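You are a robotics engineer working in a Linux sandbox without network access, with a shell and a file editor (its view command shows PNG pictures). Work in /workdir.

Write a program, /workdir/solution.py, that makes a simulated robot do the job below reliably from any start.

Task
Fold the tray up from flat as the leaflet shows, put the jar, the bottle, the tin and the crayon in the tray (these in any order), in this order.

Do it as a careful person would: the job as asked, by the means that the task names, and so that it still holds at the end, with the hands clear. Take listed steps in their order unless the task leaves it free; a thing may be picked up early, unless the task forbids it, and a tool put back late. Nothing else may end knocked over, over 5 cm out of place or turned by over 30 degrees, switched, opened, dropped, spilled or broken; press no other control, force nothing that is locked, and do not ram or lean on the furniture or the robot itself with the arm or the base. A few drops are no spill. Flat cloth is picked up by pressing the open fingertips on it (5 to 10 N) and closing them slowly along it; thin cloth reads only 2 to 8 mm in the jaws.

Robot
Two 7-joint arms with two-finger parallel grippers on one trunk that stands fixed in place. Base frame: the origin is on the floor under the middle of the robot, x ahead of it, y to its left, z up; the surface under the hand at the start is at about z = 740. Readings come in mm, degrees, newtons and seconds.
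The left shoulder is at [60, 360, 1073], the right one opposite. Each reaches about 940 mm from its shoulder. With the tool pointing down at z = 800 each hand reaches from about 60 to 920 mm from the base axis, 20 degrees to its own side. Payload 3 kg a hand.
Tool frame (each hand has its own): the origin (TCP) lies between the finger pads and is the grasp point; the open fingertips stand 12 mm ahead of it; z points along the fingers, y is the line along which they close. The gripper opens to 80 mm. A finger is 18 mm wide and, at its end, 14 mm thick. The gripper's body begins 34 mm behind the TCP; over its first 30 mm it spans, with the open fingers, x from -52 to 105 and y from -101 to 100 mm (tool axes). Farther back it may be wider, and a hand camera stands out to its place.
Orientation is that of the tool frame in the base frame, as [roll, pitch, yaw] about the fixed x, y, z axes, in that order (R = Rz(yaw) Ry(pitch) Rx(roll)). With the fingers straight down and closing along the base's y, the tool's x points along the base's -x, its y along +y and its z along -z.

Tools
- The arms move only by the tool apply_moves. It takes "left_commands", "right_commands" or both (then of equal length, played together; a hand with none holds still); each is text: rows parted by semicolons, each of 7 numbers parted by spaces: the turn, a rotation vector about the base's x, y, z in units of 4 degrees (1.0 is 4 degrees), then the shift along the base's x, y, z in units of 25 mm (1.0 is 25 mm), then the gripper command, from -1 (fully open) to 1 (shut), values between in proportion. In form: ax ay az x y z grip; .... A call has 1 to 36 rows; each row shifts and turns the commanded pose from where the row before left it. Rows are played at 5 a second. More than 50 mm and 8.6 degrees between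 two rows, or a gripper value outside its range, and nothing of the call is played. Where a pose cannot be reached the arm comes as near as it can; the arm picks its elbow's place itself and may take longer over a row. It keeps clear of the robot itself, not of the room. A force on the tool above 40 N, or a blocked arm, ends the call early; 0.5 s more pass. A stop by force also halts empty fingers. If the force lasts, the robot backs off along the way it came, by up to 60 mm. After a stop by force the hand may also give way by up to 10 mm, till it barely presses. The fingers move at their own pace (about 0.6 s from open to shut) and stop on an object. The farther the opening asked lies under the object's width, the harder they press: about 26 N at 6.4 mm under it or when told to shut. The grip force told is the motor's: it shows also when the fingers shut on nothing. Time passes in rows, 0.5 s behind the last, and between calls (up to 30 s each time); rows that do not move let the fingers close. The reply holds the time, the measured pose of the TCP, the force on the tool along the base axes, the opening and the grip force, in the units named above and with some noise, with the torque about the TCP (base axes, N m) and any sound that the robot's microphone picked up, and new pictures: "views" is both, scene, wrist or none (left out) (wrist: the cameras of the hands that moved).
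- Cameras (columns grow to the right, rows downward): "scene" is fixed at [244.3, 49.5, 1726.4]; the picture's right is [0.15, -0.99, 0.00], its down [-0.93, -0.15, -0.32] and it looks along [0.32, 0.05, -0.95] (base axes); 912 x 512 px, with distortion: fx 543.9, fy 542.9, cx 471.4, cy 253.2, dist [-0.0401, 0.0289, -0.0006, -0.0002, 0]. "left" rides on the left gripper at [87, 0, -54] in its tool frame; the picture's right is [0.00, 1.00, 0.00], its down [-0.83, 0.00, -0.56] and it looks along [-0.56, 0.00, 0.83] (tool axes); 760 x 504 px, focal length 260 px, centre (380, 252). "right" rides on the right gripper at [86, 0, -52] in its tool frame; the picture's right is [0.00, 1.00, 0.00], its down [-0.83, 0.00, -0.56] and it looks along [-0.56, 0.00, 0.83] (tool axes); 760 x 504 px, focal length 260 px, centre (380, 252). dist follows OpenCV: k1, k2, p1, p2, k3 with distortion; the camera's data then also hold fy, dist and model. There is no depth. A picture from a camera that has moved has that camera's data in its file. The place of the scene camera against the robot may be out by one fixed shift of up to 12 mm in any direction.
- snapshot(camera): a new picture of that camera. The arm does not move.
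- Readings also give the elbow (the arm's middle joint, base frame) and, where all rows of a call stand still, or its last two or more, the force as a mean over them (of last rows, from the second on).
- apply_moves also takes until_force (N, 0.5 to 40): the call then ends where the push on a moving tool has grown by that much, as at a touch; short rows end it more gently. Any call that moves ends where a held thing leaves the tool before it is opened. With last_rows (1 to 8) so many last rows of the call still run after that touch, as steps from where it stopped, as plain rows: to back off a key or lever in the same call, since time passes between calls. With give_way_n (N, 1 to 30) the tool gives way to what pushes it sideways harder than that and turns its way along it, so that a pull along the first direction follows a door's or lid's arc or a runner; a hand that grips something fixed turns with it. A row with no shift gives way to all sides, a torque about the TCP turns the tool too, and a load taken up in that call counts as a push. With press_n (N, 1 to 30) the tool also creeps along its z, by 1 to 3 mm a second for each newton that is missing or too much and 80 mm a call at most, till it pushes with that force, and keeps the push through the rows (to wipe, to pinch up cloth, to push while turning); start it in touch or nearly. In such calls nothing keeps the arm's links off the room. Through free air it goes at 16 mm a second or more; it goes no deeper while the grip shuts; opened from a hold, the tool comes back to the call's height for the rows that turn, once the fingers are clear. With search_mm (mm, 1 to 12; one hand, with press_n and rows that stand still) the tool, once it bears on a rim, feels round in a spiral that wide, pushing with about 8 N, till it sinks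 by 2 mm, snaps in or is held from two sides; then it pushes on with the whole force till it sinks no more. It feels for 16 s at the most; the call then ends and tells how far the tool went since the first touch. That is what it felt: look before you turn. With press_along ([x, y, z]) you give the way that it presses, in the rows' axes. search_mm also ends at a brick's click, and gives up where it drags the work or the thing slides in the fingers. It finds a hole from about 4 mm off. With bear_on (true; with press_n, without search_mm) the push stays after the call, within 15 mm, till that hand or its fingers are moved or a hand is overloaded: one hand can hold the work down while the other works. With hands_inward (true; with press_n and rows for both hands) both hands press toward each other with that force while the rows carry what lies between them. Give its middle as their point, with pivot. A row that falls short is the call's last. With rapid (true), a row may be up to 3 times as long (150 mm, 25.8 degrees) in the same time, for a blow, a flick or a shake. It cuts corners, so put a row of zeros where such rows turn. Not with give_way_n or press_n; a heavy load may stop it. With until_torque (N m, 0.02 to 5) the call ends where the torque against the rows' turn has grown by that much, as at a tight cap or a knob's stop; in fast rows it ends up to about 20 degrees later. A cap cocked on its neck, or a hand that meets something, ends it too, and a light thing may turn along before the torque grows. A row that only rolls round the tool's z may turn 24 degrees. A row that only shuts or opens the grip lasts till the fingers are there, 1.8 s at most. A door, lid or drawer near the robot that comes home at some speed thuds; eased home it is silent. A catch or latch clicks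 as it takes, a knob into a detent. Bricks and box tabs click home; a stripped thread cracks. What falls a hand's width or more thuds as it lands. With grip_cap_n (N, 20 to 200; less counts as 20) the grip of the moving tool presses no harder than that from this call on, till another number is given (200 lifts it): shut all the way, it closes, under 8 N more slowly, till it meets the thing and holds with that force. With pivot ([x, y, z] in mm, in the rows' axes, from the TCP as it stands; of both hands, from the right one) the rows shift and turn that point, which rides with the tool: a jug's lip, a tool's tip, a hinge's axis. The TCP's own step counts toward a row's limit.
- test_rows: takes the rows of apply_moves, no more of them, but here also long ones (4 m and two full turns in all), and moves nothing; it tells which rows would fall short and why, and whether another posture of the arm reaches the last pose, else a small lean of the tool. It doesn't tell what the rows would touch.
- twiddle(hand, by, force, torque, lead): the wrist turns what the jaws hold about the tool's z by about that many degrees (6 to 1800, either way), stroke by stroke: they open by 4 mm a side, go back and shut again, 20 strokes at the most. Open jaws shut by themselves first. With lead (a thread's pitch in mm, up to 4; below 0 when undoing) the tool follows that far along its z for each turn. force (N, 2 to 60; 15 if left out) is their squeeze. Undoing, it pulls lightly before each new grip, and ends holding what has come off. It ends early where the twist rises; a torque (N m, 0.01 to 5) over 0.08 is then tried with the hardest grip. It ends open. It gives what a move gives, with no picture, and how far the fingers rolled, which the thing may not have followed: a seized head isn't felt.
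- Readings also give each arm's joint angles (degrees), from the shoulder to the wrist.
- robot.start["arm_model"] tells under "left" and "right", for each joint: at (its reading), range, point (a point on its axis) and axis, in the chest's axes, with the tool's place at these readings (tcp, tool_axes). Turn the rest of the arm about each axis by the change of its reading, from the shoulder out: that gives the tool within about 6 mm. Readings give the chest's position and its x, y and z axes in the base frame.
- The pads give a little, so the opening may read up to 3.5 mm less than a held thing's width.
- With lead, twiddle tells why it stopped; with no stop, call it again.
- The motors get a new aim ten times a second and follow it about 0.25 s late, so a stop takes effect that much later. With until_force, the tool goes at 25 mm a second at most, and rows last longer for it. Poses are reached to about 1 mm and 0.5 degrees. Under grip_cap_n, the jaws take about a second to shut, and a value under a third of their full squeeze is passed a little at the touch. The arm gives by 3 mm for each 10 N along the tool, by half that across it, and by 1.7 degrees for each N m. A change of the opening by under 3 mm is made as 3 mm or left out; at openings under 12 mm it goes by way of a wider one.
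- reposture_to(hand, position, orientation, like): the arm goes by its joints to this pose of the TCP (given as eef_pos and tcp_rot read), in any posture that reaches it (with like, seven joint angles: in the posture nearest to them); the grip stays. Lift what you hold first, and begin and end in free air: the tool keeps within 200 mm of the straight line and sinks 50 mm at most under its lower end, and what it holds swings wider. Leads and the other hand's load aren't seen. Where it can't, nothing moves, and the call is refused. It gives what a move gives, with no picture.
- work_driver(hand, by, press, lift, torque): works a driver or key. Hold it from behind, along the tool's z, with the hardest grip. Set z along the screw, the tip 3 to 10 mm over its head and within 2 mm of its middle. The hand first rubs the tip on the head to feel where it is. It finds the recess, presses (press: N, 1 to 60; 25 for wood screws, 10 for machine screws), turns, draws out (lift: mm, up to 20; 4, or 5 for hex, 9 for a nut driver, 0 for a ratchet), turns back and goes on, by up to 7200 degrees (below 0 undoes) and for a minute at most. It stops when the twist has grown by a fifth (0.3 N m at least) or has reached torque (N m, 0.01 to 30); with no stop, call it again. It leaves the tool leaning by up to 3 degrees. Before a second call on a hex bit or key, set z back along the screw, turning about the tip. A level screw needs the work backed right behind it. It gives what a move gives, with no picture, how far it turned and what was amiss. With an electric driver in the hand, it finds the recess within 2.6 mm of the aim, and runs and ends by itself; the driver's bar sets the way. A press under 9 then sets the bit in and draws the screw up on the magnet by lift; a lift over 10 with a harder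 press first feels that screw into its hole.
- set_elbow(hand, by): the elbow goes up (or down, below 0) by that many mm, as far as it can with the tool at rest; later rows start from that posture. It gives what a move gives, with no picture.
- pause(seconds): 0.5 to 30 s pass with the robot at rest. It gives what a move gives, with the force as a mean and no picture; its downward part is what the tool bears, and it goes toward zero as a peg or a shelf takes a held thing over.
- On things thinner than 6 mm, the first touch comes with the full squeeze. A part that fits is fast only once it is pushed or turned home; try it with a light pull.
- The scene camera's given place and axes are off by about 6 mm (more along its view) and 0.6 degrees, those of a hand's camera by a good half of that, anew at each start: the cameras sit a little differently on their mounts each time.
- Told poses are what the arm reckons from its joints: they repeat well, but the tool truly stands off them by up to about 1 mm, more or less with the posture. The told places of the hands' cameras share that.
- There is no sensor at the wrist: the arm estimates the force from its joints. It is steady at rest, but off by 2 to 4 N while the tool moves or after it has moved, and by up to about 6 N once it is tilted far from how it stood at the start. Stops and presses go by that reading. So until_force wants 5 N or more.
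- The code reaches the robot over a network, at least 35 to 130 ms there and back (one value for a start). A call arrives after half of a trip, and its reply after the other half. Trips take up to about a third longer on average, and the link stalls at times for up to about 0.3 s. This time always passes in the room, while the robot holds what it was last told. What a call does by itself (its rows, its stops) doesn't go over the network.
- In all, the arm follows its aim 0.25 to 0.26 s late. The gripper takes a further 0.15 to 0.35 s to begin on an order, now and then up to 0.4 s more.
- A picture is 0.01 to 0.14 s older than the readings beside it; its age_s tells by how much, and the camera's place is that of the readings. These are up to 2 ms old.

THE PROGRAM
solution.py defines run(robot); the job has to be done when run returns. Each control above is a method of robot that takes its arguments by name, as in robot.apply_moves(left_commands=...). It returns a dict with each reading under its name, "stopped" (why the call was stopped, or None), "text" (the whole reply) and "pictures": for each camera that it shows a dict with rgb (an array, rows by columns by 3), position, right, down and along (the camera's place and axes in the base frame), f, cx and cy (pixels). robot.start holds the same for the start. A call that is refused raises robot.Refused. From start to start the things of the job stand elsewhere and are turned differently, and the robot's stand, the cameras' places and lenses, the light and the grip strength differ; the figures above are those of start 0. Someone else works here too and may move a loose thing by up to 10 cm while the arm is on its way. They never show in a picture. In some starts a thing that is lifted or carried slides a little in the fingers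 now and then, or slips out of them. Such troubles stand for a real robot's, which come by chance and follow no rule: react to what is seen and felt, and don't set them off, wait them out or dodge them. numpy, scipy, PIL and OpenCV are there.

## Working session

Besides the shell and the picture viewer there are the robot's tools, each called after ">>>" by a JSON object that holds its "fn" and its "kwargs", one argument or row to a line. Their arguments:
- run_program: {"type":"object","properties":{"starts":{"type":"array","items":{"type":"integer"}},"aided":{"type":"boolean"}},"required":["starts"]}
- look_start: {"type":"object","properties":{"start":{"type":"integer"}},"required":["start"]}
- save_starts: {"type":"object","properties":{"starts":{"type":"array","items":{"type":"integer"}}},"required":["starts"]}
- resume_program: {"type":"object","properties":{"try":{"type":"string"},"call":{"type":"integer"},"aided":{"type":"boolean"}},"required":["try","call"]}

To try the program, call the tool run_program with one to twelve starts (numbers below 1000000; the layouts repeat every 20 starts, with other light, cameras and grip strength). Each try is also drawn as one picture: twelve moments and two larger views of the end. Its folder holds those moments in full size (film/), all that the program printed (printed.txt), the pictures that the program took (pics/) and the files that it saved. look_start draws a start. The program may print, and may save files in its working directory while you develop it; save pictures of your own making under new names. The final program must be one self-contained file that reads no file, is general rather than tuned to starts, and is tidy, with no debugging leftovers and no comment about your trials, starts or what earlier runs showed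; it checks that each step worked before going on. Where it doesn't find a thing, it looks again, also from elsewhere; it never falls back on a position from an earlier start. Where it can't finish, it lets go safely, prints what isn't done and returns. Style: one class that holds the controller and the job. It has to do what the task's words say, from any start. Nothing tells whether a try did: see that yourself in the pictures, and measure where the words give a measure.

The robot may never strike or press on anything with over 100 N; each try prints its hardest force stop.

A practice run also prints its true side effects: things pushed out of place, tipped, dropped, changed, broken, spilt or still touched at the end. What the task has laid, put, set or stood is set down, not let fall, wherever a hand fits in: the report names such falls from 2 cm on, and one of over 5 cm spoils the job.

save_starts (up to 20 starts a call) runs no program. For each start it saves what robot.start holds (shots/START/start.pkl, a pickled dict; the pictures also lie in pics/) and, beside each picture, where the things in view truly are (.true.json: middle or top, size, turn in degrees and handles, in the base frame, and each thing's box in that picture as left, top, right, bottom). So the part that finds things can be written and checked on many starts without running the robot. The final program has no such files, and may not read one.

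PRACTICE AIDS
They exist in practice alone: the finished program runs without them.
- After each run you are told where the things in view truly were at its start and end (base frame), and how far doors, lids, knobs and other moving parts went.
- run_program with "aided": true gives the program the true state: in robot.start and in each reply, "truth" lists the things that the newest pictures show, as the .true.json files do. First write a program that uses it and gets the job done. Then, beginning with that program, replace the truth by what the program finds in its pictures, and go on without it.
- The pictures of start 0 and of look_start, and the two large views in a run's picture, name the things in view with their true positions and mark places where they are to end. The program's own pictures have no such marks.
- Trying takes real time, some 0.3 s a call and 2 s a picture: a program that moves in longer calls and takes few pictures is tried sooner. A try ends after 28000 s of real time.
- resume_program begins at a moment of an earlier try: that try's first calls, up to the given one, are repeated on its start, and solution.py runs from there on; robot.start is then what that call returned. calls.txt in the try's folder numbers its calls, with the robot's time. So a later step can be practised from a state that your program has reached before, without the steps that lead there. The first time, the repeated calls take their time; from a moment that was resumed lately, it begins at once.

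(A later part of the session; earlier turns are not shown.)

```bash
cd /workdir && wc job.py && sed -n 1,420p job.py
```

```text
 1095  6534 54299 job.py
"""Fold the roll-end tray from its flat blank, then put the four things into it.

Places on the work are given as (v, u, z) in a Frame: v away from the robot, u to the left, z up
from the board's top. A hand is +1 (left) or -1 (right), which also mirrors its moves.
"""
import re
from collections import namedtuple
from functools import partial
from itertools import product
from operator import itemgetter

import cv2
import numpy as np
from scipy.ndimage import map_coordinates
from scipy.optimize import least_squares, minimize
from scipy.spatial.transform import Rotation

Frame = namedtuple('Frame', 'x y yaw')
Pose = namedtuple('Pose', 'p yaw lean width')  # yaw 0: camera toward the robot; lean: wrist toward +x, +y
View = namedtuple('View', 'hand rgb position axes f centre')
Shape = namedtuple('Shape', 'width length span hold stands colour parts spot')
Lie = namedtuple('Lie', 'x y z heading tilt')  # a thing's middle and the way of its axis
Grasp = namedtuple('Grasp', 'hand pose slant span height load')  # height: TCP over the thing's foot

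LEFT, RIGHT = 1, -1
HANDS = {LEFT: 'left', RIGHT: 'right'}
OPEN = 80
TIP = 12.6  # fingertips ahead of the TCP
TABLE, TOP = 740., 758.  # heights of the table and of the board on it
BOARD_V, BOARD_U = 170, 350  # half sizes of the board
TABLE_V, TABLE_U = (-425, 180), 400  # the table about the board's middle, as far back as the leaflet
CARD, RIM = 3., 61.5  # thickness of the card, height of the tray
TURN_V, PACK_V = -140, -95  # where the tray's middle is on the board for folding and for packing
DOWN = Rotation.from_matrix(np.diag([-1., 1., -1.]))


def polar(angle):
    return np.array([np.cos(np.radians(angle)), np.sin(np.radians(angle))])


def about(axis, angle):
    return Rotation.from_euler(axis, angle, degrees=True)


def tipped(lean):
    return Rotation.from_rotvec([-lean[1], lean[0], 0], degrees=True)


def attitude(yaw, lean):
    return tipped(lean) * about('z', yaw) * DOWN


def lean_of(up):
    return np.degrees(up[:2]) / np.sinc(np.arccos(np.clip(up[2], -1, 1)) / np.pi)


def to_base(frame, p):
    return about('z', frame.yaw).apply(p) + [frame.x, frame.y, TOP]


def to_frame(frame, p):
    return about('z', -frame.yaw).apply(np.asarray(p) - [frame.x, frame.y, TOP])


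def placed(frame, p, yaw, width, lean=(0, 0), tip=(0, 0, TIP)):
    """The pose that brings the tool's point `tip` to p; yaw and lean are taken in the frame."""
    yaw, lean = yaw + frame.yaw, about('z', frame.yaw).apply([*lean, 0])[:2]
    return Pose(to_base(frame, p) - attitude(yaw, lean).apply(tip), yaw, lean, width)


def box_gap(points, low, high):
    """How far the points lie outside a box; below zero inside it."""
    return np.maximum(low - points, points - high).max(1)


def axes_of(lie):
    return Rotation.from_euler('yz', [lie.tilt, lie.heading], degrees=True)


def edges(z, *lines):
    return np.array([[(*a, z), (*b, z)] for a, b in lines], float)


def opposite(lines):
    return lines * [-1, -1, 1]


def drum(radius, low, high):
    return np.array([(*radius * polar(a), z) for a in range(0, 360, 20) for z in (low, high)])


def bar(low, high):
    return np.array([(x, y, z) for x in (-9., 9.) for y in (-9., 9.) for z in (low, high)])


def ramp(value, start, end):
    return np.clip((value - start) / (end - start), 0, 1)


# Outlines, each edge with the card (or the board) on its left, and the colour mixes that show them.
SLOTS = edges(CARD, ((46, 100), (26, 100)), ((-26, 100), (-46, 100)))
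FLAP = edges(CARD, ((64, 176), (61.5, 228)), ((59, 230), (52, 230)), ((18, 230), (-18, 230)),
             ((-52, 230), (-59, 230)), ((-61.5, 228), (-64, 176)))
HINGE = np.array([0, 108, 1.5])
FLAT_WALL = edges(CARD, ((72, -168), (107, -168)), ((125.5, -104), (125.5, 104)), ((107, 168), (72, 168)))
ROLL = edges(RIM - 1.5, ((64, 110.5), (-64, 110.5)))
WALL_TOP = edges(RIM, ((65.7, -96), (65.7, 96)))
ENDS = {'flat': np.vstack([FLAP, SLOTS, SLOTS]), 'rolled': SLOTS, 'shut': ROLL}  # a flat flap may curl up
BLANK = np.vstack([FLAP, FLAT_WALL, opposite(FLAP), opposite(FLAT_WALL)])
BOARD = edges(0, ((-BOARD_V, 340), (-BOARD_V, -340)), ((-160, -BOARD_U), (160, -BOARD_U)),
              ((160, BOARD_U), (-160, BOARD_U)))
PALE, BROWN = np.array([-0.55, 0, 1]), np.array([1, -1.25, 0])
BOARD_COLOUR = np.array([1, 0.74, 0.51])

# A thing's parts lie along its z. Each weighs the colours (blue, yellow, amber, dark, grey, wood) that it covers.
# span: what the fingers close on when it lies; hold: height of the fingertips over its foot. Both keep the pads off
# the jar's glass, whose facets can wedge in them. spot: its place (v, u) in the tray and the hand's yaw there.
BLUE, YELLOW, AMBER = range(3)
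THINGS = {
    'crayon': Shape(width=18, length=70, span=18, hold=7, stands=0, colour=BLUE, spot=(-20, -52, 90), parts=[
        (bar(-35, -25), (2, -1, -1, 0.3, -0.3, -0.6)),
        (bar(25, 35), (2, -1, -1, 0.3, -0.3, -0.6)),
        (bar(-25, 25), (0, -1, -1, -0.3, 0.4, -0.3))]),
    'tin': Shape(width=50, length=24, span=50, hold=9, stands=1, colour=YELLOW, spot=(-28, 36, 0), parts=[
        (drum(20.5, 12, 12), (0, 2, -0.5, 0, -0.2, 0)),
        (drum(25, 12, 12), (0, 0.2, -0.5, 0, 0.3, -0.2))]),
    'bottle': Shape(width=33, length=52, span=33, hold=16, stands=1.1, colour=AMBER, spot=(30, -42, 0), parts=[
        (drum(16.5, -26, 9), (-1, 0, 2, -0.2, 0, -0.25)),
        (drum(10, 26, 26), (-1, -1, -1, 0, 1, -1))]),
    'jar': Shape(width=45, length=52, span=52, hold=34, stands=1.25, colour=BLUE, spot=(30, 38, 0), parts=[
        (drum(22.5, -26, 26), (1.5, -1, -1, 1, 0.3, -0.3)),
        (drum(22.5, 10, 26), (0, -1, -1, 0, -0.8, -1))]),
}

# Points on the underside of the gripper's body and camera, in the tool's axes.
BODY = np.array([(x, y, -34.) for x in range(-30, 31, 15) for y in range(-100, 101, 10)]
                + [(x, y, -40.) for x in (-52, 45, 60, 75, 90, 105) for y in range(-24, 25, 12)])


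class Job:
    def __init__(self, robot):
        self.robot = robot
        self.reply = robot.start
        self.pose = {}
        for h in HANDS:
            self.take_pose(h, self.read(h, 'opening'))
        self.mount = {h: np.zeros(6) for h in HANDS}
        self.gain = {}
        self.board = self.tray = Frame(680, 0, 0)
        self.near = LEFT
        self.clicks = 0
        self.ends = dict.fromkeys(HANDS, 'flat')
        self.lies = {}
        self.packed = set()

    # ---------------------------------------------------------------- the arms

    def read(self, h, what):
        return np.array(self.reply[f'{HANDS[h]}_{what}'], float)

    @staticmethod
    def pose_of(h, p, turn, width):
        """The Pose for a rotation, with the yaw inside the range of that hand's wrist."""
        lean = lean_of(-turn.as_matrix()[:, 2])
        yaw = (tipped(lean).inv() * turn * DOWN.inv()).as_rotvec(degrees=True)[2]
        return Pose(p, (yaw + 180 + 65 * h) % 360 - 180 - 65 * h, lean, width)

    def take_pose(self, h, width):
        turn = Rotation.from_euler('xyz', self.read(h, 'tcp_rot'), degrees=True)
        self.pose[h] = self.pose_of(h, self.read(h, 'eef_pos'), turn, width)

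    def rows(self, h, path):
        rows = []
        for b in path:
            a, self.pose[h] = self.pose[h], b
            turn = (attitude(b.yaw, b.lean) * attitude(a.yaw, a.lean).inv()).as_rotvec(degrees=True)
            numbers = *turn / 4, *(b.p - a.p) / 25, np.clip(1 - b.width / 40, -1, 1)
            rows.append(' '.join(f'{n:.4f}' for n in numbers))
        return '; '.join(rows)

    def play(self, paths, **options):
        """Play a list of poses for each hand. Tells whether a touch ended it; any other stop raises."""
        count = max(map(len, paths.values()))
        paths = {h: path + path[-1:] * (count - len(path)) for h, path in paths.items()}
        for i in range(0, count, 36):
            before = dict(self.pose)
            commands = {f'{HANDS[h]}_commands': self.rows(h, path[i:i + 36]) for h, path in paths.items()}
            try:
                self.reply = self.robot.apply_moves(**commands, **options)
            except self.robot.Refused as refusal:
                self.pose = before
                raise RuntimeError(f'a move was refused: {refusal}') from refusal
            self.clicks += str(self.reply.get('heard')).count('click')
            stop = self.reply['stopped']
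            if stop or any(np.linalg.norm(self.pose[h].p - self.read(h, 'eef_pos')) > 18 for h in paths):
                for h in paths:
                    self.take_pose(h, self.pose[h].width)
                slip = re.search(r'row (\d+) \((\w+) hand.*left the tool', stop or '')
                if slip and before[LEFT if slip[2] == 'left' else RIGHT].width:  # open fingers only lost touch
                    onward = i + int(slip[1]) - 1
                    return self.play({h: self.path(h, path[onward:], 35) for h, path in paths.items()}, **options)
                if stop and 'left the tool' not in stop and 'until_force' in options:
                    return True
                raise RuntimeError(stop or 'an arm fell short')
        return False

    def path(self, h, goals, step):
        a, path = self.pose[h], []
        for b in goals:
            turn = np.hypot(b.yaw - a.yaw, np.linalg.norm(b.lean - a.lean))
            count = int(np.ceil(max(np.linalg.norm(b.p - a.p) / step, turn / 7.5, 1)))
            path += [Pose(*(x + (y - x) * k / count for x, y in zip(a, b))) for k in range(1, count + 1)]
            a = b
        return path

    def move(self, h, *goals, step=35, **options):
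        return self.play({h: self.path(h, goals, step)}, **options)

    def beside(self, h, way):
        return self.pose[h]._replace(p=self.pose[h].p + way)

    def shift(self, h, way, **options):
        return self.move(h, self.beside(h, way), **options)

    def grip(self, h, width):
        self.play({h: [self.pose[h]._replace(width=width)]})
        return float(self.read(h, 'opening'))

    def dwell(self, h, seconds):
        self.play({h: [self.pose[h]] * round(5 * seconds)})

    def touch_down(self, h, depth):
        """Sink by `depth` at most, till the hand or its load meets something. Returns the depth left over."""
        end, zero = self.beside(h, [0, 0, -depth]), self.read(h, 'wrist_force')[2]
        for _ in range(4):
            if not self.move(h, end, step=5, until_force=8) or self.read(h, 'wrist_force')[2] > zero + 4:
                break
        return self.pose[h].p[2] - end.p[2]

    def bear_down(self, h, force, side=(0, 0)):
        zero = self.read(h, 'wrist_force')
        self.shift(h, [0, 0, -16], step=2, until_force=8)
        self.press(h, zero, force, side)

    def press(self, h, zero, force, side=(0, 0)):
        """Press down with a force over `zero`. The arm bends outward under the load, so that is taken out too."""
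        outward = polar(self.from_shoulder(h, self.pose[h].p)[1])
        for _ in range(6):
            miss = [*side, force] - (self.read(h, 'wrist_force') - zero)
            if np.linalg.norm(miss) < 2.5:
                return
            way = np.clip(-0.4 * miss, -6, 6)
            way[:2] = np.clip(way[:2], -1.5, 1.5) + 0.28 * way[2] * outward
            self.shift(h, way, step=3)
        if miss[2] > force / 2:
            raise RuntimeError('the hand found nothing to bear on')

    def from_shoulder(self, h, p):
        """Level distance and bearing of a point from that arm's shoulder."""
        x, y = np.subtract(p[:2], self.robot.start['arm_model'][HANDS[h]]['point'][0][:2])
        return np.hypot(x, y), np.degrees(np.arctan2(y, x))

    def in_reach(self, h, pose):
        distance, bearing = self.from_shoulder(h, pose.p + tipped(pose.lean).apply([0, 0, 210]))
        return 300 < distance < 775 and -190 < h * (pose.yaw - bearing) < 80

    def posture(self, h, pose, swing):
        """Joint angles for a pose, with the elbow swung `swing` mm outward, away from the other arm."""
        arm = self.robot.start['arm_model'][HANDS[h]]
        goal, turn = pose.p - self.reply['chest position'], attitude(pose.yaw, pose.lean)
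        _, bearing = self.from_shoulder(h, pose.p)
        outward = h * np.r_[polar(bearing + 90), 0]

        def misses(angles):
            axes, origin, joints = np.eye(3), np.zeros(3), []
            for angle, at, point, axis in zip(angles, arm['at'], arm['point'], arm['axis']):
                joints.append(axes @ point + origin)
                joint = Rotation.from_rotvec(np.multiply(axis, angle - at), degrees=True).as_matrix()
                origin, axes = origin + axes @ (point - joint @ point), axes @ joint
            tool = Rotation.from_matrix(axes @ np.transpose(arm['tool_axes']))
            return np.r_[axes @ arm['tcp'] + origin - goal, (tool * turn.inv()).as_rotvec() * 300,
                         ((joints[3] - joints[0]) @ outward - swing) / 20]

        low, high = np.array(arm['range'], float).T
        low[1] = 0
        seed = np.clip([-h * bearing - 45, 35, 60, 120, -45, 45, h * (pose.yaw - bearing) + 25], low + 6, high - 6)
        return least_squares(misses, seed, bounds=(low + 4, high - 4), xtol=1e-4, ftol=1e-4, max_nfev=40).x

    def rise(self, h):
        if self.pose[h].p[2] < TOP + 130:
            self.shift(h, [0, 0, TOP + 135 - self.pose[h].p[2]])

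    def hover(self, h, pose, swing=100):
        """Go through free air to the pose, or to a safe height over it."""
        self.rise(h)
        if abs(pose.width - self.pose[h].width) > 1:
            self.grip(h, pose.width)
        pose = pose._replace(p=np.maximum(pose.p, [-np.inf, -np.inf, TOP + 135]))
        if max(np.abs(np.subtract(a, b)).max() for a, b in zip(pose, self.pose[h])) < 12:
            self.move(h, pose)
            return
        try:
            self.reply = self.robot.reposture_to(
                hand=HANDS[h], position=pose.p.tolist(), like=self.posture(h, pose, swing).tolist(),
                orientation=attitude(pose.yaw, pose.lean).as_euler('xyz', degrees=True).tolist())
        except self.robot.Refused:
            self.move(h, pose)
            return
        self.pose[h] = pose
        if self.reply['stopped']:
            self.take_pose(h, pose.width)
            raise RuntimeError(self.reply['stopped'])

    def rest_pose(self, h):
        return placed(self.board, (-175, 350 * h, 240), 0, OPEN)

    def stand_by(self, *hands):
        for h in hands:
            self.rise(h)
        for h in hands:
            self.hover(h, self.rest_pose(h), 60)

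    def let_go(self):
        """Set down what is held and draw the hands up, whatever state a step has left them in."""
        for h in HANDS:
            for _ in range(3):
                try:
                    self.dwell(h, 1)
                    if self.pose[h].width < self.read(h, 'opening') - 2:
                        self.touch_down(h, self.pose[h].p[2] - TABLE - TIP - 3)
                    self.grip(h, min(self.read(h, 'opening') + 10, OPEN))
                    self.rise(h)
                    break
                except RuntimeError as trouble:
                    print(f'The {HANDS[h]} hand is held up: {trouble}')

    # ---------------------------------------------------------------- pictures

    def picture(self, h):
        self.dwell(h, 0.4)
        shot = self.robot.snapshot(camera=HANDS[h])['pictures'][HANDS[h]]
        return self.view_of(h, shot)

    @staticmethod
    def view_of(h, shot):
        return View(h, np.float32(shot['rgb']), np.array(shot['position']),
                    np.array([shot['right'], shot['down'], shot['along']]), shot['f'],
                    np.array([shot['cx'], shot['cy']]))

    def look_down(self, h, p, height=170):
        """A picture from straight over the point p."""
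        self.hover(h, placed(Frame(*p[:2], self.board.yaw), (-45, 0, height), -180 * h, OPEN, (-30, 0)))
        return self.picture(h)

    def look_at(self, h, p, side):
        """A picture of the point p from the shoulder's side of it, and `side` mm to the left."""
        distance, bearing = self.from_shoulder(h, p)
        back = np.clip(distance - 55, 340, 720) - distance
        self.rise(h)
        self.move(h, placed(Frame(*p[:2], bearing), (back, side, 140), 0, OPEN))
        return self.picture(h)

    def camera(self, view):
        """The camera's place and axes, set right by the measured error of its mount."""
        mount = self.mount[view.hand]
        return view.position + mount[:3] @ view.axes, cv2.Rodrigues(np.radians(mount[3:]))[0].T @ view.axes

    def project(self, view, points):
        position, axes = self.camera(view)
        seen = (points - position) @ axes.T
        return view.centre + view.f * seen[..., :2] / np.maximum(seen[..., 2:], 1)

    def ground(self, view, pixel, z):
        position, axes = self.camera(view)
        ray = np.r_[(pixel - view.centre) / view.f, 1] @ axes
        return position + ray * (z - position[2]) / min(ray[2], -1e-3)

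    @staticmethod
    def in_sight(view, pixels):
        """Which pixels lie in the picture and clear of the open fingers and the gripper's body."""
        side, low = np.moveaxis(pixels - view.centre, -1, 0)
        finger = (low > 70) & (abs(side) > 78) & (abs(side) < 102 + low)
        return (abs(side) < view.centre[0] - 4) & (low > 4 - view.centre[1]) & (low < 185) & ~finger

    @staticmethod
    def sample(image, pixels):
        return map_coordinates(image, np.moveaxis(pixels[..., ::-1] - 0.5, -1, 0), order=1, mode='nearest')

    # ---------------------------------------------------------------- finding the card and the board

    @staticmethod
    def stations(outline):
        """Points along an outline, and for each a second point 1 mm farther along its edge."""
        pairs = []
        for a, b in outline:
            length = np.linalg.norm(b - a)
            pairs += [(p, p + (b - a) / length) for p in np.linspace(a, b, int(length / 6) + 2)]
        return np.moveaxis(pairs, 1, 0)

    def across(self, view, frame, stations):
        """The stations' pixels and the outline's outward normals there."""
        a, b = (self.project(view, to_base(frame, p)) for p in stations)
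        normal = (b - a)[:, ::-1] * [-1, 1]
        return a, normal / np.maximum(np.linalg.norm(normal, axis=1, keepdims=True), 1e-6)

    def search_outline(self, views, outline, mix, guess, reach, turn):
        """The frame within `reach` mm and `turn` degrees of the guess where the outline shows best."""
        cell = 4
        half = int(np.linalg.norm(outline[..., :2], axis=2).max() / cell) + 4
        span = np.arange(-half - reach // cell, half + reach // cell + 1) * cell
        grid = np.stack(np.meshgrid(guess.x + span, guess.y + span, TOP + np.median(outline[..., 2]),
                                    indexing='ij'), -1)[:, :, 0]
        total = count = 0
        for view in views:
            pixels = self.project(view, grid)
            seen = self.in_sight(view, pixels)
            total, count = total + seen * self.sample(cv2.blur(view.rgb @ mix, (3, 3)), pixels), count + seen
        plan = np.float32(total / np.maximum(count, 1))
        at, onward = self.stations(outline)
        outward = np.cross(onward - at, [0, 0, 5])
```

```bash
cd /workdir && sed -n 420,790p job.py
```

```text
        outward = np.cross(onward - at, [0, 0, 5])
        found = []
        for yaw in guess.yaw + np.arange(-turn, turn + 1, 2):
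            kernel = np.zeros((2 * half + 1,) * 2, np.float32)
            for sign in (1, -1):
                cells = np.rint(about('z', yaw).apply(at - sign * outward) / cell).astype(int) + half
                np.add.at(kernel, (cells[:, 0], cells[:, 1]), sign)
            _, score, _, (j, i) = cv2.minMaxLoc(cv2.matchTemplate(plan, kernel, cv2.TM_CCORR))
            found.append((score, Frame(*grid[i + half, j + half, :2], yaw)))
        return max(found)[1]

    def fit_outline(self, views, outline, mix, frame, calibrate=False):
        """Draw the outline onto the pictures' edges, with the cameras' mounts free too if asked.

        Returns the frame and the share of the outline that lies on an edge."""
        stations = self.stations(outline)
        images = [cv2.GaussianBlur(view.rgb @ mix, (0, 0), 0.7) for view in views]
        hands = list(HANDS) if calibrate else []
        doubt = np.tile([4, 4, 4, 0.4, 0.4, 0.4], len(hands))

        def misses(x, marks):
            self.mount.update(zip(hands, x[3:].reshape(-1, 6)))
            gaps = [((self.project(view, to_base(Frame(*x[:3]), p)) - edge) * normal)[good].sum(1)
                    for view, p, edge, normal, good in marks]
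            return np.concatenate([*gaps, (x[:3] - frame) / 10, x[3:] / doubt])

        for reach in (9, 5, 3, 3):
            steps = np.arange(-reach, reach + 0.1, 0.5)
            marks, shown = [], 0
            for view, image in zip(views, images):
                at, normal = self.across(view, frame, stations)
                line = at[:, None] + steps[:, None] * normal[:, None]
                fall = self.sample(image, line - normal[:, None]) - self.sample(image, line + normal[:, None])
                weight = np.maximum(fall - 0.75 * fall.max(1, keepdims=True), 0) + 1e-9
                seen = self.in_sight(view, at)
                good = seen & (fall.max(1) > 5) & (abs(steps[fall.argmax(1)]) < reach)
                marks.append((view, stations[0], at + normal * (weight @ steps / weight.sum(1))[:, None], normal, good))
                shown += seen.sum()
            x = np.concatenate([frame, *(self.mount[h] for h in hands)])
            x = least_squares(misses, x, args=(marks,), loss='cauchy', f_scale=reach / 4, x_scale='jac', max_nfev=30).x
            gaps = misses(x, marks)[:-len(x)]
            frame = Frame(*x[:3])
        return frame, np.sum(abs(gaps) < 2) / max(shown, 30)

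    def panel_angle(self, view, edge_at, angles):
        """The angle at which a hinged panel's free edge, edge_at(angle), shows most clearly."""
        image = cv2.GaussianBlur(view.rgb @ PALE, (0, 0), 0.7)

        def contrast(angle):
            at, normal = self.across(view, self.tray, self.stations([edge_at(angle)]))
            fall = self.sample(image, at - 1.2 * normal) - self.sample(image, at + 1.2 * normal)
            return np.percentile(fall * self.in_sight(view, at), 30)

        return max(angles, key=contrast)

    def survey(self):
        """Find the blank and the board; views from all round also give the cameras' mounts and colours."""
        self.play({h: self.path(h, [Pose(np.array([470., 220 * h, 1030]), 0, np.zeros(2), OPEN)], 35) for h in HANDS})
        for lean in (0, -12, 12):
            self.play({h: self.path(h, [self.pose[h]._replace(lean=np.array([lean, 0]))], 35) for h in HANDS})
            views = [self.picture(h) for h in HANDS]
            guess = self.search_outline(views, BLANK, PALE, self.tray, 280, 30)
            tray, share = self.fit_outline(views, BLANK, PALE, guess)
            if share > 0.25:
                break
        else:
            raise RuntimeError('the flat tray was not found')
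        self.board = self.tray = tray
        self.stand_by(*HANDS)
        views += [self.picture(h) for h in HANDS]
        overhead = []
        for h in HANDS:
            self.hover(h, placed(tray, (-30, 110 * h, 170), -90 * h, OPEN))
            views.append(self.picture(h))
            overhead.append(self.look_down(h, tray))
            self.stand_by(h)
        self.tray, share = self.fit_outline(views + overhead, BLANK, PALE, tray, calibrate=True)
        guess = self.search_outline(overhead, BOARD, BROWN, self.tray, 120, 20)
        self.board, board_share = self.fit_outline(overhead, BOARD, BROWN, guess)
        if share < 0.4 or board_share < 0.25:
            raise RuntimeError('the tray and its board could not be measured')
        self.near = LEFT if self.board.y > 0 else RIGHT
        self.balance(overhead)
        self.spot_things(views + overhead)

    def balance(self, views):
        bare = to_base(self.board, [(v, u, 0) for v in range(-120, 121, 20) for u in (-280, -260, 260, 280)])
        for view in views:
            pixels = self.project(view, bare)
            colour = np.median([self.sample(view.rgb[..., k], pixels) for k in range(3)], axis=1)
            self.gain[view.hand] = BOARD_COLOUR * colour[0] / colour

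    def find_tray(self, h, u=0):
        """Measure where the tray is now, from over its point (0, u). Returns the picture."""
        outline = np.vstack([ENDS[self.ends[LEFT]], opposite(ENDS[self.ends[RIGHT]])])
        if 'flat' not in self.ends.values():
            outline = np.vstack([outline, WALL_TOP, opposite(WALL_TOP)])
        for height, *wide in ((170, 120, 20), (260, 140, 40), (215, 180, 60)):
            self.stand_by(-h)
            view = self.look_down(h, to_base(self.tray, (0, u, 0)), height)
            self.stand_by(h)
            guesses = [self.search_outline([view], outline, PALE, self.tray, *span) for span in ((28, 8), wide)]
            tray, share = max((self.fit_outline([view], outline, PALE, guess) for guess in guesses), key=itemgetter(1))
            if share > 0.5:
                self.tray = tray
                return view
        raise RuntimeError('the tray was not found')

    def wall_angle(self, view, side):
        def top_edge(angle):
            v, z = [66, 1.5] + 59.5 * polar(angle) + 1.5 * polar(angle + 90)
            return np.array([(side * v, -side * 80, z), (side * v, side * 80, z)])

        return self.panel_angle(view, top_edge, np.arange(0, 110, 0.5))

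    def ear_angle(self, view, h, side):
        def top_edge(angle):
            ends = [[105, 0] + r * polar(angle) + 1.5 * polar(angle + 90) for r in (8, 36)]
            return np.array([(side * (70 - n), h * u, 57 + 0.07 * n) for u, n in ends])[::side * h]

        return self.panel_angle(view, top_edge, np.arange(-20, 106, 1.))

    # ---------------------------------------------------------------- finding the things

    def colours(self, view):
        """How blue, yellow, amber, dark, grey and wooden each pixel is."""
        red, green, blue = np.log(cv2.GaussianBlur(view.rgb, (0, 0), 0.9) * self.gain[view.hand] + 6).transpose(2, 0, 1)
        cold, fresh = blue - red, green - red
        seen = self.in_sight(view, np.indices(cold.shape)[::-1].transpose(1, 2, 0))
        dim = np.percentile(red[seen], 70) - red
        layers = [ramp(cold, 0.05, 0.18), ramp(fresh - 0.42 * cold, 0.06, 0.14),
                  ramp(fresh, -0.4, -0.5) * ramp(fresh, -1.1, -0.9),
                  np.maximum(ramp(cold + 0.4 * dim, 0.2, 0.4), ramp(dim, 1.05, 1.3)), ramp(cold, -0.35, -0.15), 1]
        rest = np.float32(seen)
        for k, layer in enumerate(layers):
            layers[k] = layer * rest
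            rest = rest - layers[k]
        return np.stack(layers, -1)

    def floor_under(self, p):
        """Height of the table, the board or the tray's floor under the points p."""
        v, u = abs(to_frame(self.board, p)).T[:2]
        return np.where((v < BOARD_V) & (u < BOARD_U), TOP + CARD * self.over_tray(p), TABLE)

    def over_table(self, p, margin):
        v, u, _ = to_frame(self.board, p)
        return TABLE_V[0] - margin < v < TABLE_V[1] + margin and abs(u) < TABLE_U + margin

    def over_tray(self, p, margin=0):
        v, u = abs(to_frame(self.tray, p)).T[:2]
        return (v < 65 + margin) & (u < 100 + margin)

    @staticmethod
    def resting(shape, floor, x, y, heading, tilt):
        return Lie(x, y, floor + abs(polar(tilt)) @ [shape.length / 2, shape.width / 2], heading, tilt)

    def blobs(self, view, layer, near, reach):
        """Where on the table the larger patches of one colour lie."""
        _, _, stats, middles = cv2.connectedComponentsWithStats(np.uint8(layer > 0.5))
        for (*_, area), middle in zip(stats[1:], middles[1:]):
            p = self.ground(view, middle, TOP + 20)
            area *= (np.linalg.norm(p - view.position) / view.f) ** 2
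            if 40 < area < 6000 and self.over_table(p, 50) and np.hypot(*p[:2] - near[:2]) < reach:
                yield area, p

    def candidates(self, name, views, near, reach):
        """Lies of a thing within `reach` of `near`, each with a rating of how well it explains the pictures."""
        shape = THINGS[name]
        slender = shape.length > 3 * shape.width  # then it never stands, and its colour is at its ends
        solid = np.vstack([points for points, _ in shape.parts])
        halo = solid + 7 * np.sign(np.round(solid - solid.mean(0), 3)), -np.eye(6)[shape.colour]
        parts = shape.parts + [halo]
        layers = [self.colours(view) for view in views]
        sums = [[np.cumsum(w := layer @ weights, 1) - w / 2 for _, weights in parts] for layer in layers]
        knots = ((np.arange(8) + 0.5) / 8)[:, None, None]

        def cover(lie, used):
            """For each part, its weighted colours summed over its silhouettes (by Green's rule), and their area."""
            turn = axes_of(lie).as_matrix()
            total = np.zeros((len(parts), 2))
            for i, scale in used:
                for k, ((points, _), summed) in enumerate(zip(parts, sums[i])):
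                    hull = cv2.convexHull(np.float32(self.project(views[i], points @ turn.T + lie[:3])))[:, 0]
                    step = np.roll(hull, -1, 0) - hull
                    total[k] += scale * np.array([self.sample(summed, hull + knots * step).mean(0) @ step[:, 1],
                                                  cv2.contourArea(hull)])
            return total.T

        def climb(make, trials, used, odds=1.):
            def loss(x):
                return -cover(make(*x), used)[0].sum()

            x = np.array(min(trials, key=loss))
            simplex = x + np.vstack([np.zeros(len(x)), 6 * np.eye(len(x))])
            best = minimize(loss, x, method='Nelder-Mead', options=dict(initial_simplex=simplex, xatol=0.3, fatol=1e9))
            return -best.fun * odds, make(*best.x)

        def fits(p, used):
            """The best level lies about p and, where the floor has a step, the best leaning ones."""
            places = [p[:2] + step for step in product((-10, 0, 10), repeat=2)]
            trials = [(*xy + 30 * slender * polar(a), a) for xy in places for a in range(0, 360, 15)]
            floors = set(self.floor_under(p + drum(45, 0, 0)))
            for make in (partial(self.resting, shape, floor) for floor in floors):
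                yield climb(partial(make, tilt=90), trials, used)
                if shape.stands:
                    yield climb(partial(make, tilt=0, heading=0), places, used, shape.stands)
            for quarter in range(4 * (np.ptp(list(floors)) > CARD)):
                leaning = [(*x, 50) for x in trials[::2] if x[2] // 90 == quarter]
                yield climb(partial(self.resting, shape, min(floors)), leaning, used, 0.92)

        def rating(lie, used):
            """The share of the best possible score, in all and in the worst part."""
            scores, areas = cover(lie, used)
            best = np.array([min(max(weights), 1) for _, weights in parts])
            return min([scores.sum() / (areas @ best + 1), *(scores / (areas + 1) + np.where(best, 0.2, 0.55))[:-1]])

        starts = []
        for _, p in sorted((blob for view, layer in zip(views, layers)
                            for blob in self.blobs(view, layer[..., shape.colour], near, reach)), key=lambda b: -b[0]):
            used = [(i, (np.linalg.norm(p - view.position) / view.f) ** 2) for i, view in enumerate(views)
                    if self.in_sight(view, self.project(view, p + drum(15, 0, 0))).all()]
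            if used and len(starts) < 8 and all(np.linalg.norm(p - q) > 25 for q in starts):
                starts.append(p)
                used = sorted(used, key=itemgetter(1))[:3]
                _, lie = max(fits(p, used))
                if self.over_table(lie[:3], 20):
                    yield rating(lie, used), lie

    def match(self, name, views, near, reach):
        rating, lie = max(self.candidates(name, views, near, reach), default=(0, None))
        return lie if rating > 0.15 else None

    def spot_things(self, views):
        for name in THINGS:
            near, reach = (self.lies[name], 150) if name in self.lies else (self.board, 700)
            lie = self.match(name, views, np.array(near), reach)
            if lie:
                self.lies[name] = lie

    def search_table(self, height):
        views = []
        self.stand_by(*HANDS)
        for h in HANDS:
            for v, u in ((-80, 440), (-60, 140), (-220, 180)):
                self.move(h, placed(self.board, (v, u * h, height), 0, OPEN))
                views.append(self.picture(h))
            self.stand_by(h)
        self.spot_things(views)

    def find_thing(self, name):
        """Measure a thing from close by, and search the table when it is not there. Returns the hand for it."""
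        for height in (190, 230, 270, 170):
            if name not in self.lies:
                self.search_table(height)
            if name in self.lies:
                p = np.array(self.lies.pop(name)[:3])
                h = LEFT if p[1] > 0 else RIGHT
                self.stand_by(-h)
                lie = self.match(name, [self.look_at(h, p, side) for side in (-60, 60)], p, 170)
                if lie:
                    self.lies[name] = lie
                    if np.linalg.norm(lie[:3] - p) < 35:
                        return h
        raise RuntimeError(f'the {name} was not found')

    # ---------------------------------------------------------------- moving the things

    def clearance(self, name, pose, load=()):
        """The least gap between the hand with its load and everything but the named thing."""
        fingers = [(x, side * (pose.width / 2 + y), z) for x in (-9, -3, 3, 9) for side in (-1, 1)
                   for z, thick in ((TIP, 14), (-10, 20), (-32, 26)) for y in np.linspace(0, thick, 5)]
        points = pose.p + attitude(pose.yaw, pose.lean).apply(np.vstack([BODY, fingers, *load]))
        on_board, in_tray = to_frame(self.board, points), to_frame(self.tray, points)
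        board = box_gap(on_board, (-BOARD_V, -BOARD_U, -99), (BOARD_V, BOARD_U, 0))
        leaflet = box_gap(on_board, (BOARD_V + 18, -215, -99), (400, 215, 400))
        walls = np.maximum(box_gap(in_tray, (-69, -111, -99), (69, 111, RIM)),
                           -box_gap(in_tray, (-64.5, -99.5, CARD), (64.5, 99.5, 999)))
        gaps = [points[:, 2] - TABLE, board, leaflet, walls]
        for other in self.lies.keys() - {name}:
            x, y, z = axes_of(self.lies[other]).inv().apply(points - self.lies[other][:3]).T
            gaps.append(np.maximum(np.hypot(x, y) - THINGS[other].width / 2, abs(z) - THINGS[other].length / 2))
        return np.min(gaps)

    def choose_grasp(self, h, name):
        """The plainest grasp with room for the hand. A leaning thing is taken so that it can be set down level."""
        shape, lie = THINGS[name], self.lies[name]
        axis = axes_of(lie).apply([0, 0, 1])
        if abs(axis[2]) > shape.length / np.hypot(shape.length, shape.width):
            up, tall, hold = axis * np.sign(axis[2]), shape.length, shape.hold
            ways, best = [(yaw, shape.width) for yaw in range(0, 360, 15)], shape.width
        else:
            up, tall, hold = [0, 0, 1] - axis * axis[2], shape.width, min(shape.hold, shape.width / 4 + 3)
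            ways, best = [(lie.heading + 90 * k, (shape.width, shape.length)[k % 2]) for k in range(4)], shape.span
        up = up / np.linalg.norm(up)
        p = lie[:3] + up * (hold + TIP - tall / 2)
        solid = np.vstack([drum(shape.width / 2, z, -z) for z in np.linspace(0, shape.length / 2, 5)])
        solid = axes_of(lie).apply(solid) + lie[:3]
        _, bearing = self.from_shoulder(h, p)
        choices = []
        for (yaw, span), slant in product(ways, (0, -12, 12, -20, 20, -28, 28, -36, 36, -45, 45)):
            turn = attitude(yaw, lean_of(up)) * about('y', slant)
            pose = self.pose_of(h, p, turn, min(span + 22, OPEN))
            gap = self.clearance(name, pose) if self.in_reach(h, pose) else 0
            if gap > 1.5:
                cost = abs(pose.yaw - bearing) / 40 + abs(slant) / 3 + 12 * (span != best) + 2 * max(6 - gap, 0)
                choices.append((cost, Grasp(h, pose, slant, span, hold + TIP, turn.inv().apply(solid - p))))
        if not choices:
            raise RuntimeError(f'there is no room to take the {name}')
        return min(choices, key=itemgetter(0))[1]

    def pick_up(self, name):
        h = self.find_thing(name)
        grasp = self.choose_grasp(h, name)
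        pose, p = grasp.pose, np.array(self.lies[name][:3])
        above = pose._replace(p=pose.p + tipped(pose.lean).apply([0, 0, 80]), width=OPEN)
        self.move(h, above._replace(p=np.r_[above.p[:2], self.pose[h].p[2]]), above)
        lie = self.match(name, [self.picture(h)], p, 170)
        if lie and np.hypot(*lie[:2] - p[:2]) > 16:
            self.lies[name] = lie
            raise RuntimeError(f'the {name} is no longer where it was')
        self.grip(h, pose.width)
        self.move(h, pose, step=5, until_force=12)
        if np.linalg.norm(self.pose[h].p - pose.p) > 5:
            raise RuntimeError(f'the hand met something on its way to the {name}')
        self.grip(h, 0)
        self.shift(h, [0, 0, 20], step=10)
        if not -6 < self.read(h, 'opening') - grasp.span < 5:
            raise RuntimeError(f'the {name} is not in the fingers')
        return grasp

    def put_down(self, name, grasp, spots):
        """Set the held thing on the first of the spots (point, hand's yaw) that has room for it."""
        h = grasp.hand
        for p, yaw in spots:
            turn = attitude(yaw, (0, 0)) * about('y', grasp.slant)
            pose = self.pose_of(h, p + [0, 0, grasp.height + 10], turn, grasp.span + 8)
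            if self.in_reach(h, pose) and self.clearance(name, pose, [grasp.load]) > 3:
                break
        else:
            raise RuntimeError(f'there is no room for the {name}')
        height = TOP + RIM + 15 + grasp.height
        try:
            self.shift(h, [0, 0, height - self.pose[h].p[2]], step=20)
            self.move(h, pose._replace(p=np.r_[pose.p[:2], height], width=0), step=20)
            left_over = self.touch_down(h, height - pose.p[2] + 12)
        finally:
            x, y, _ = self.pose[h].p
            self.lies[name] = self.lies[name]._replace(x=x, y=y)
        if left_over > 30 and self.over_tray(p):
            self.put_down(name, grasp, self.spots_aside(name, grasp))
            return
        self.grip(h, min(pose.width, OPEN))
        self.shift(h, tipped(pose.lean).apply([0, 0, 65]), step=12)
        self.rise(h)

    def in_the_way(self, name, p, top):
        """Whether a thing at p would meet the turning blank, or the hand that lifts a flap."""
        v, u, _ = to_frame(self.board, p)
        size = max(THINGS[name].width, THINGS[name].length) / 2
        return np.hypot(v - TURN_V, u) < 258 + size or (top > TOP + 8 and abs(v - TURN_V + 53) < 112 + size)

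    def spots_aside(self, name, grasp):
        """Free spots on the board and on the table in front of it, the nearest first."""
        h, spots = grasp.hand, []
        tall = np.ptp(about('y', grasp.slant).apply(grasp.load)[:, 2])
        for v, u in product((-345, -275, -10, 25, 60, 95, 130), (290, 315)):
            p = to_base(self.board, (v, u * h, 0))
            p[2] = self.floor_under(p)
            distance, _ = self.from_shoulder(h, p)
            crowding = sum(max(110 - np.hypot(*self.lies[other][:2] - p[:2]), 0) for other in self.lies.keys() - {name})
            if 340 < distance < 745 and not self.in_the_way(name, p, p[2] + tall):
```

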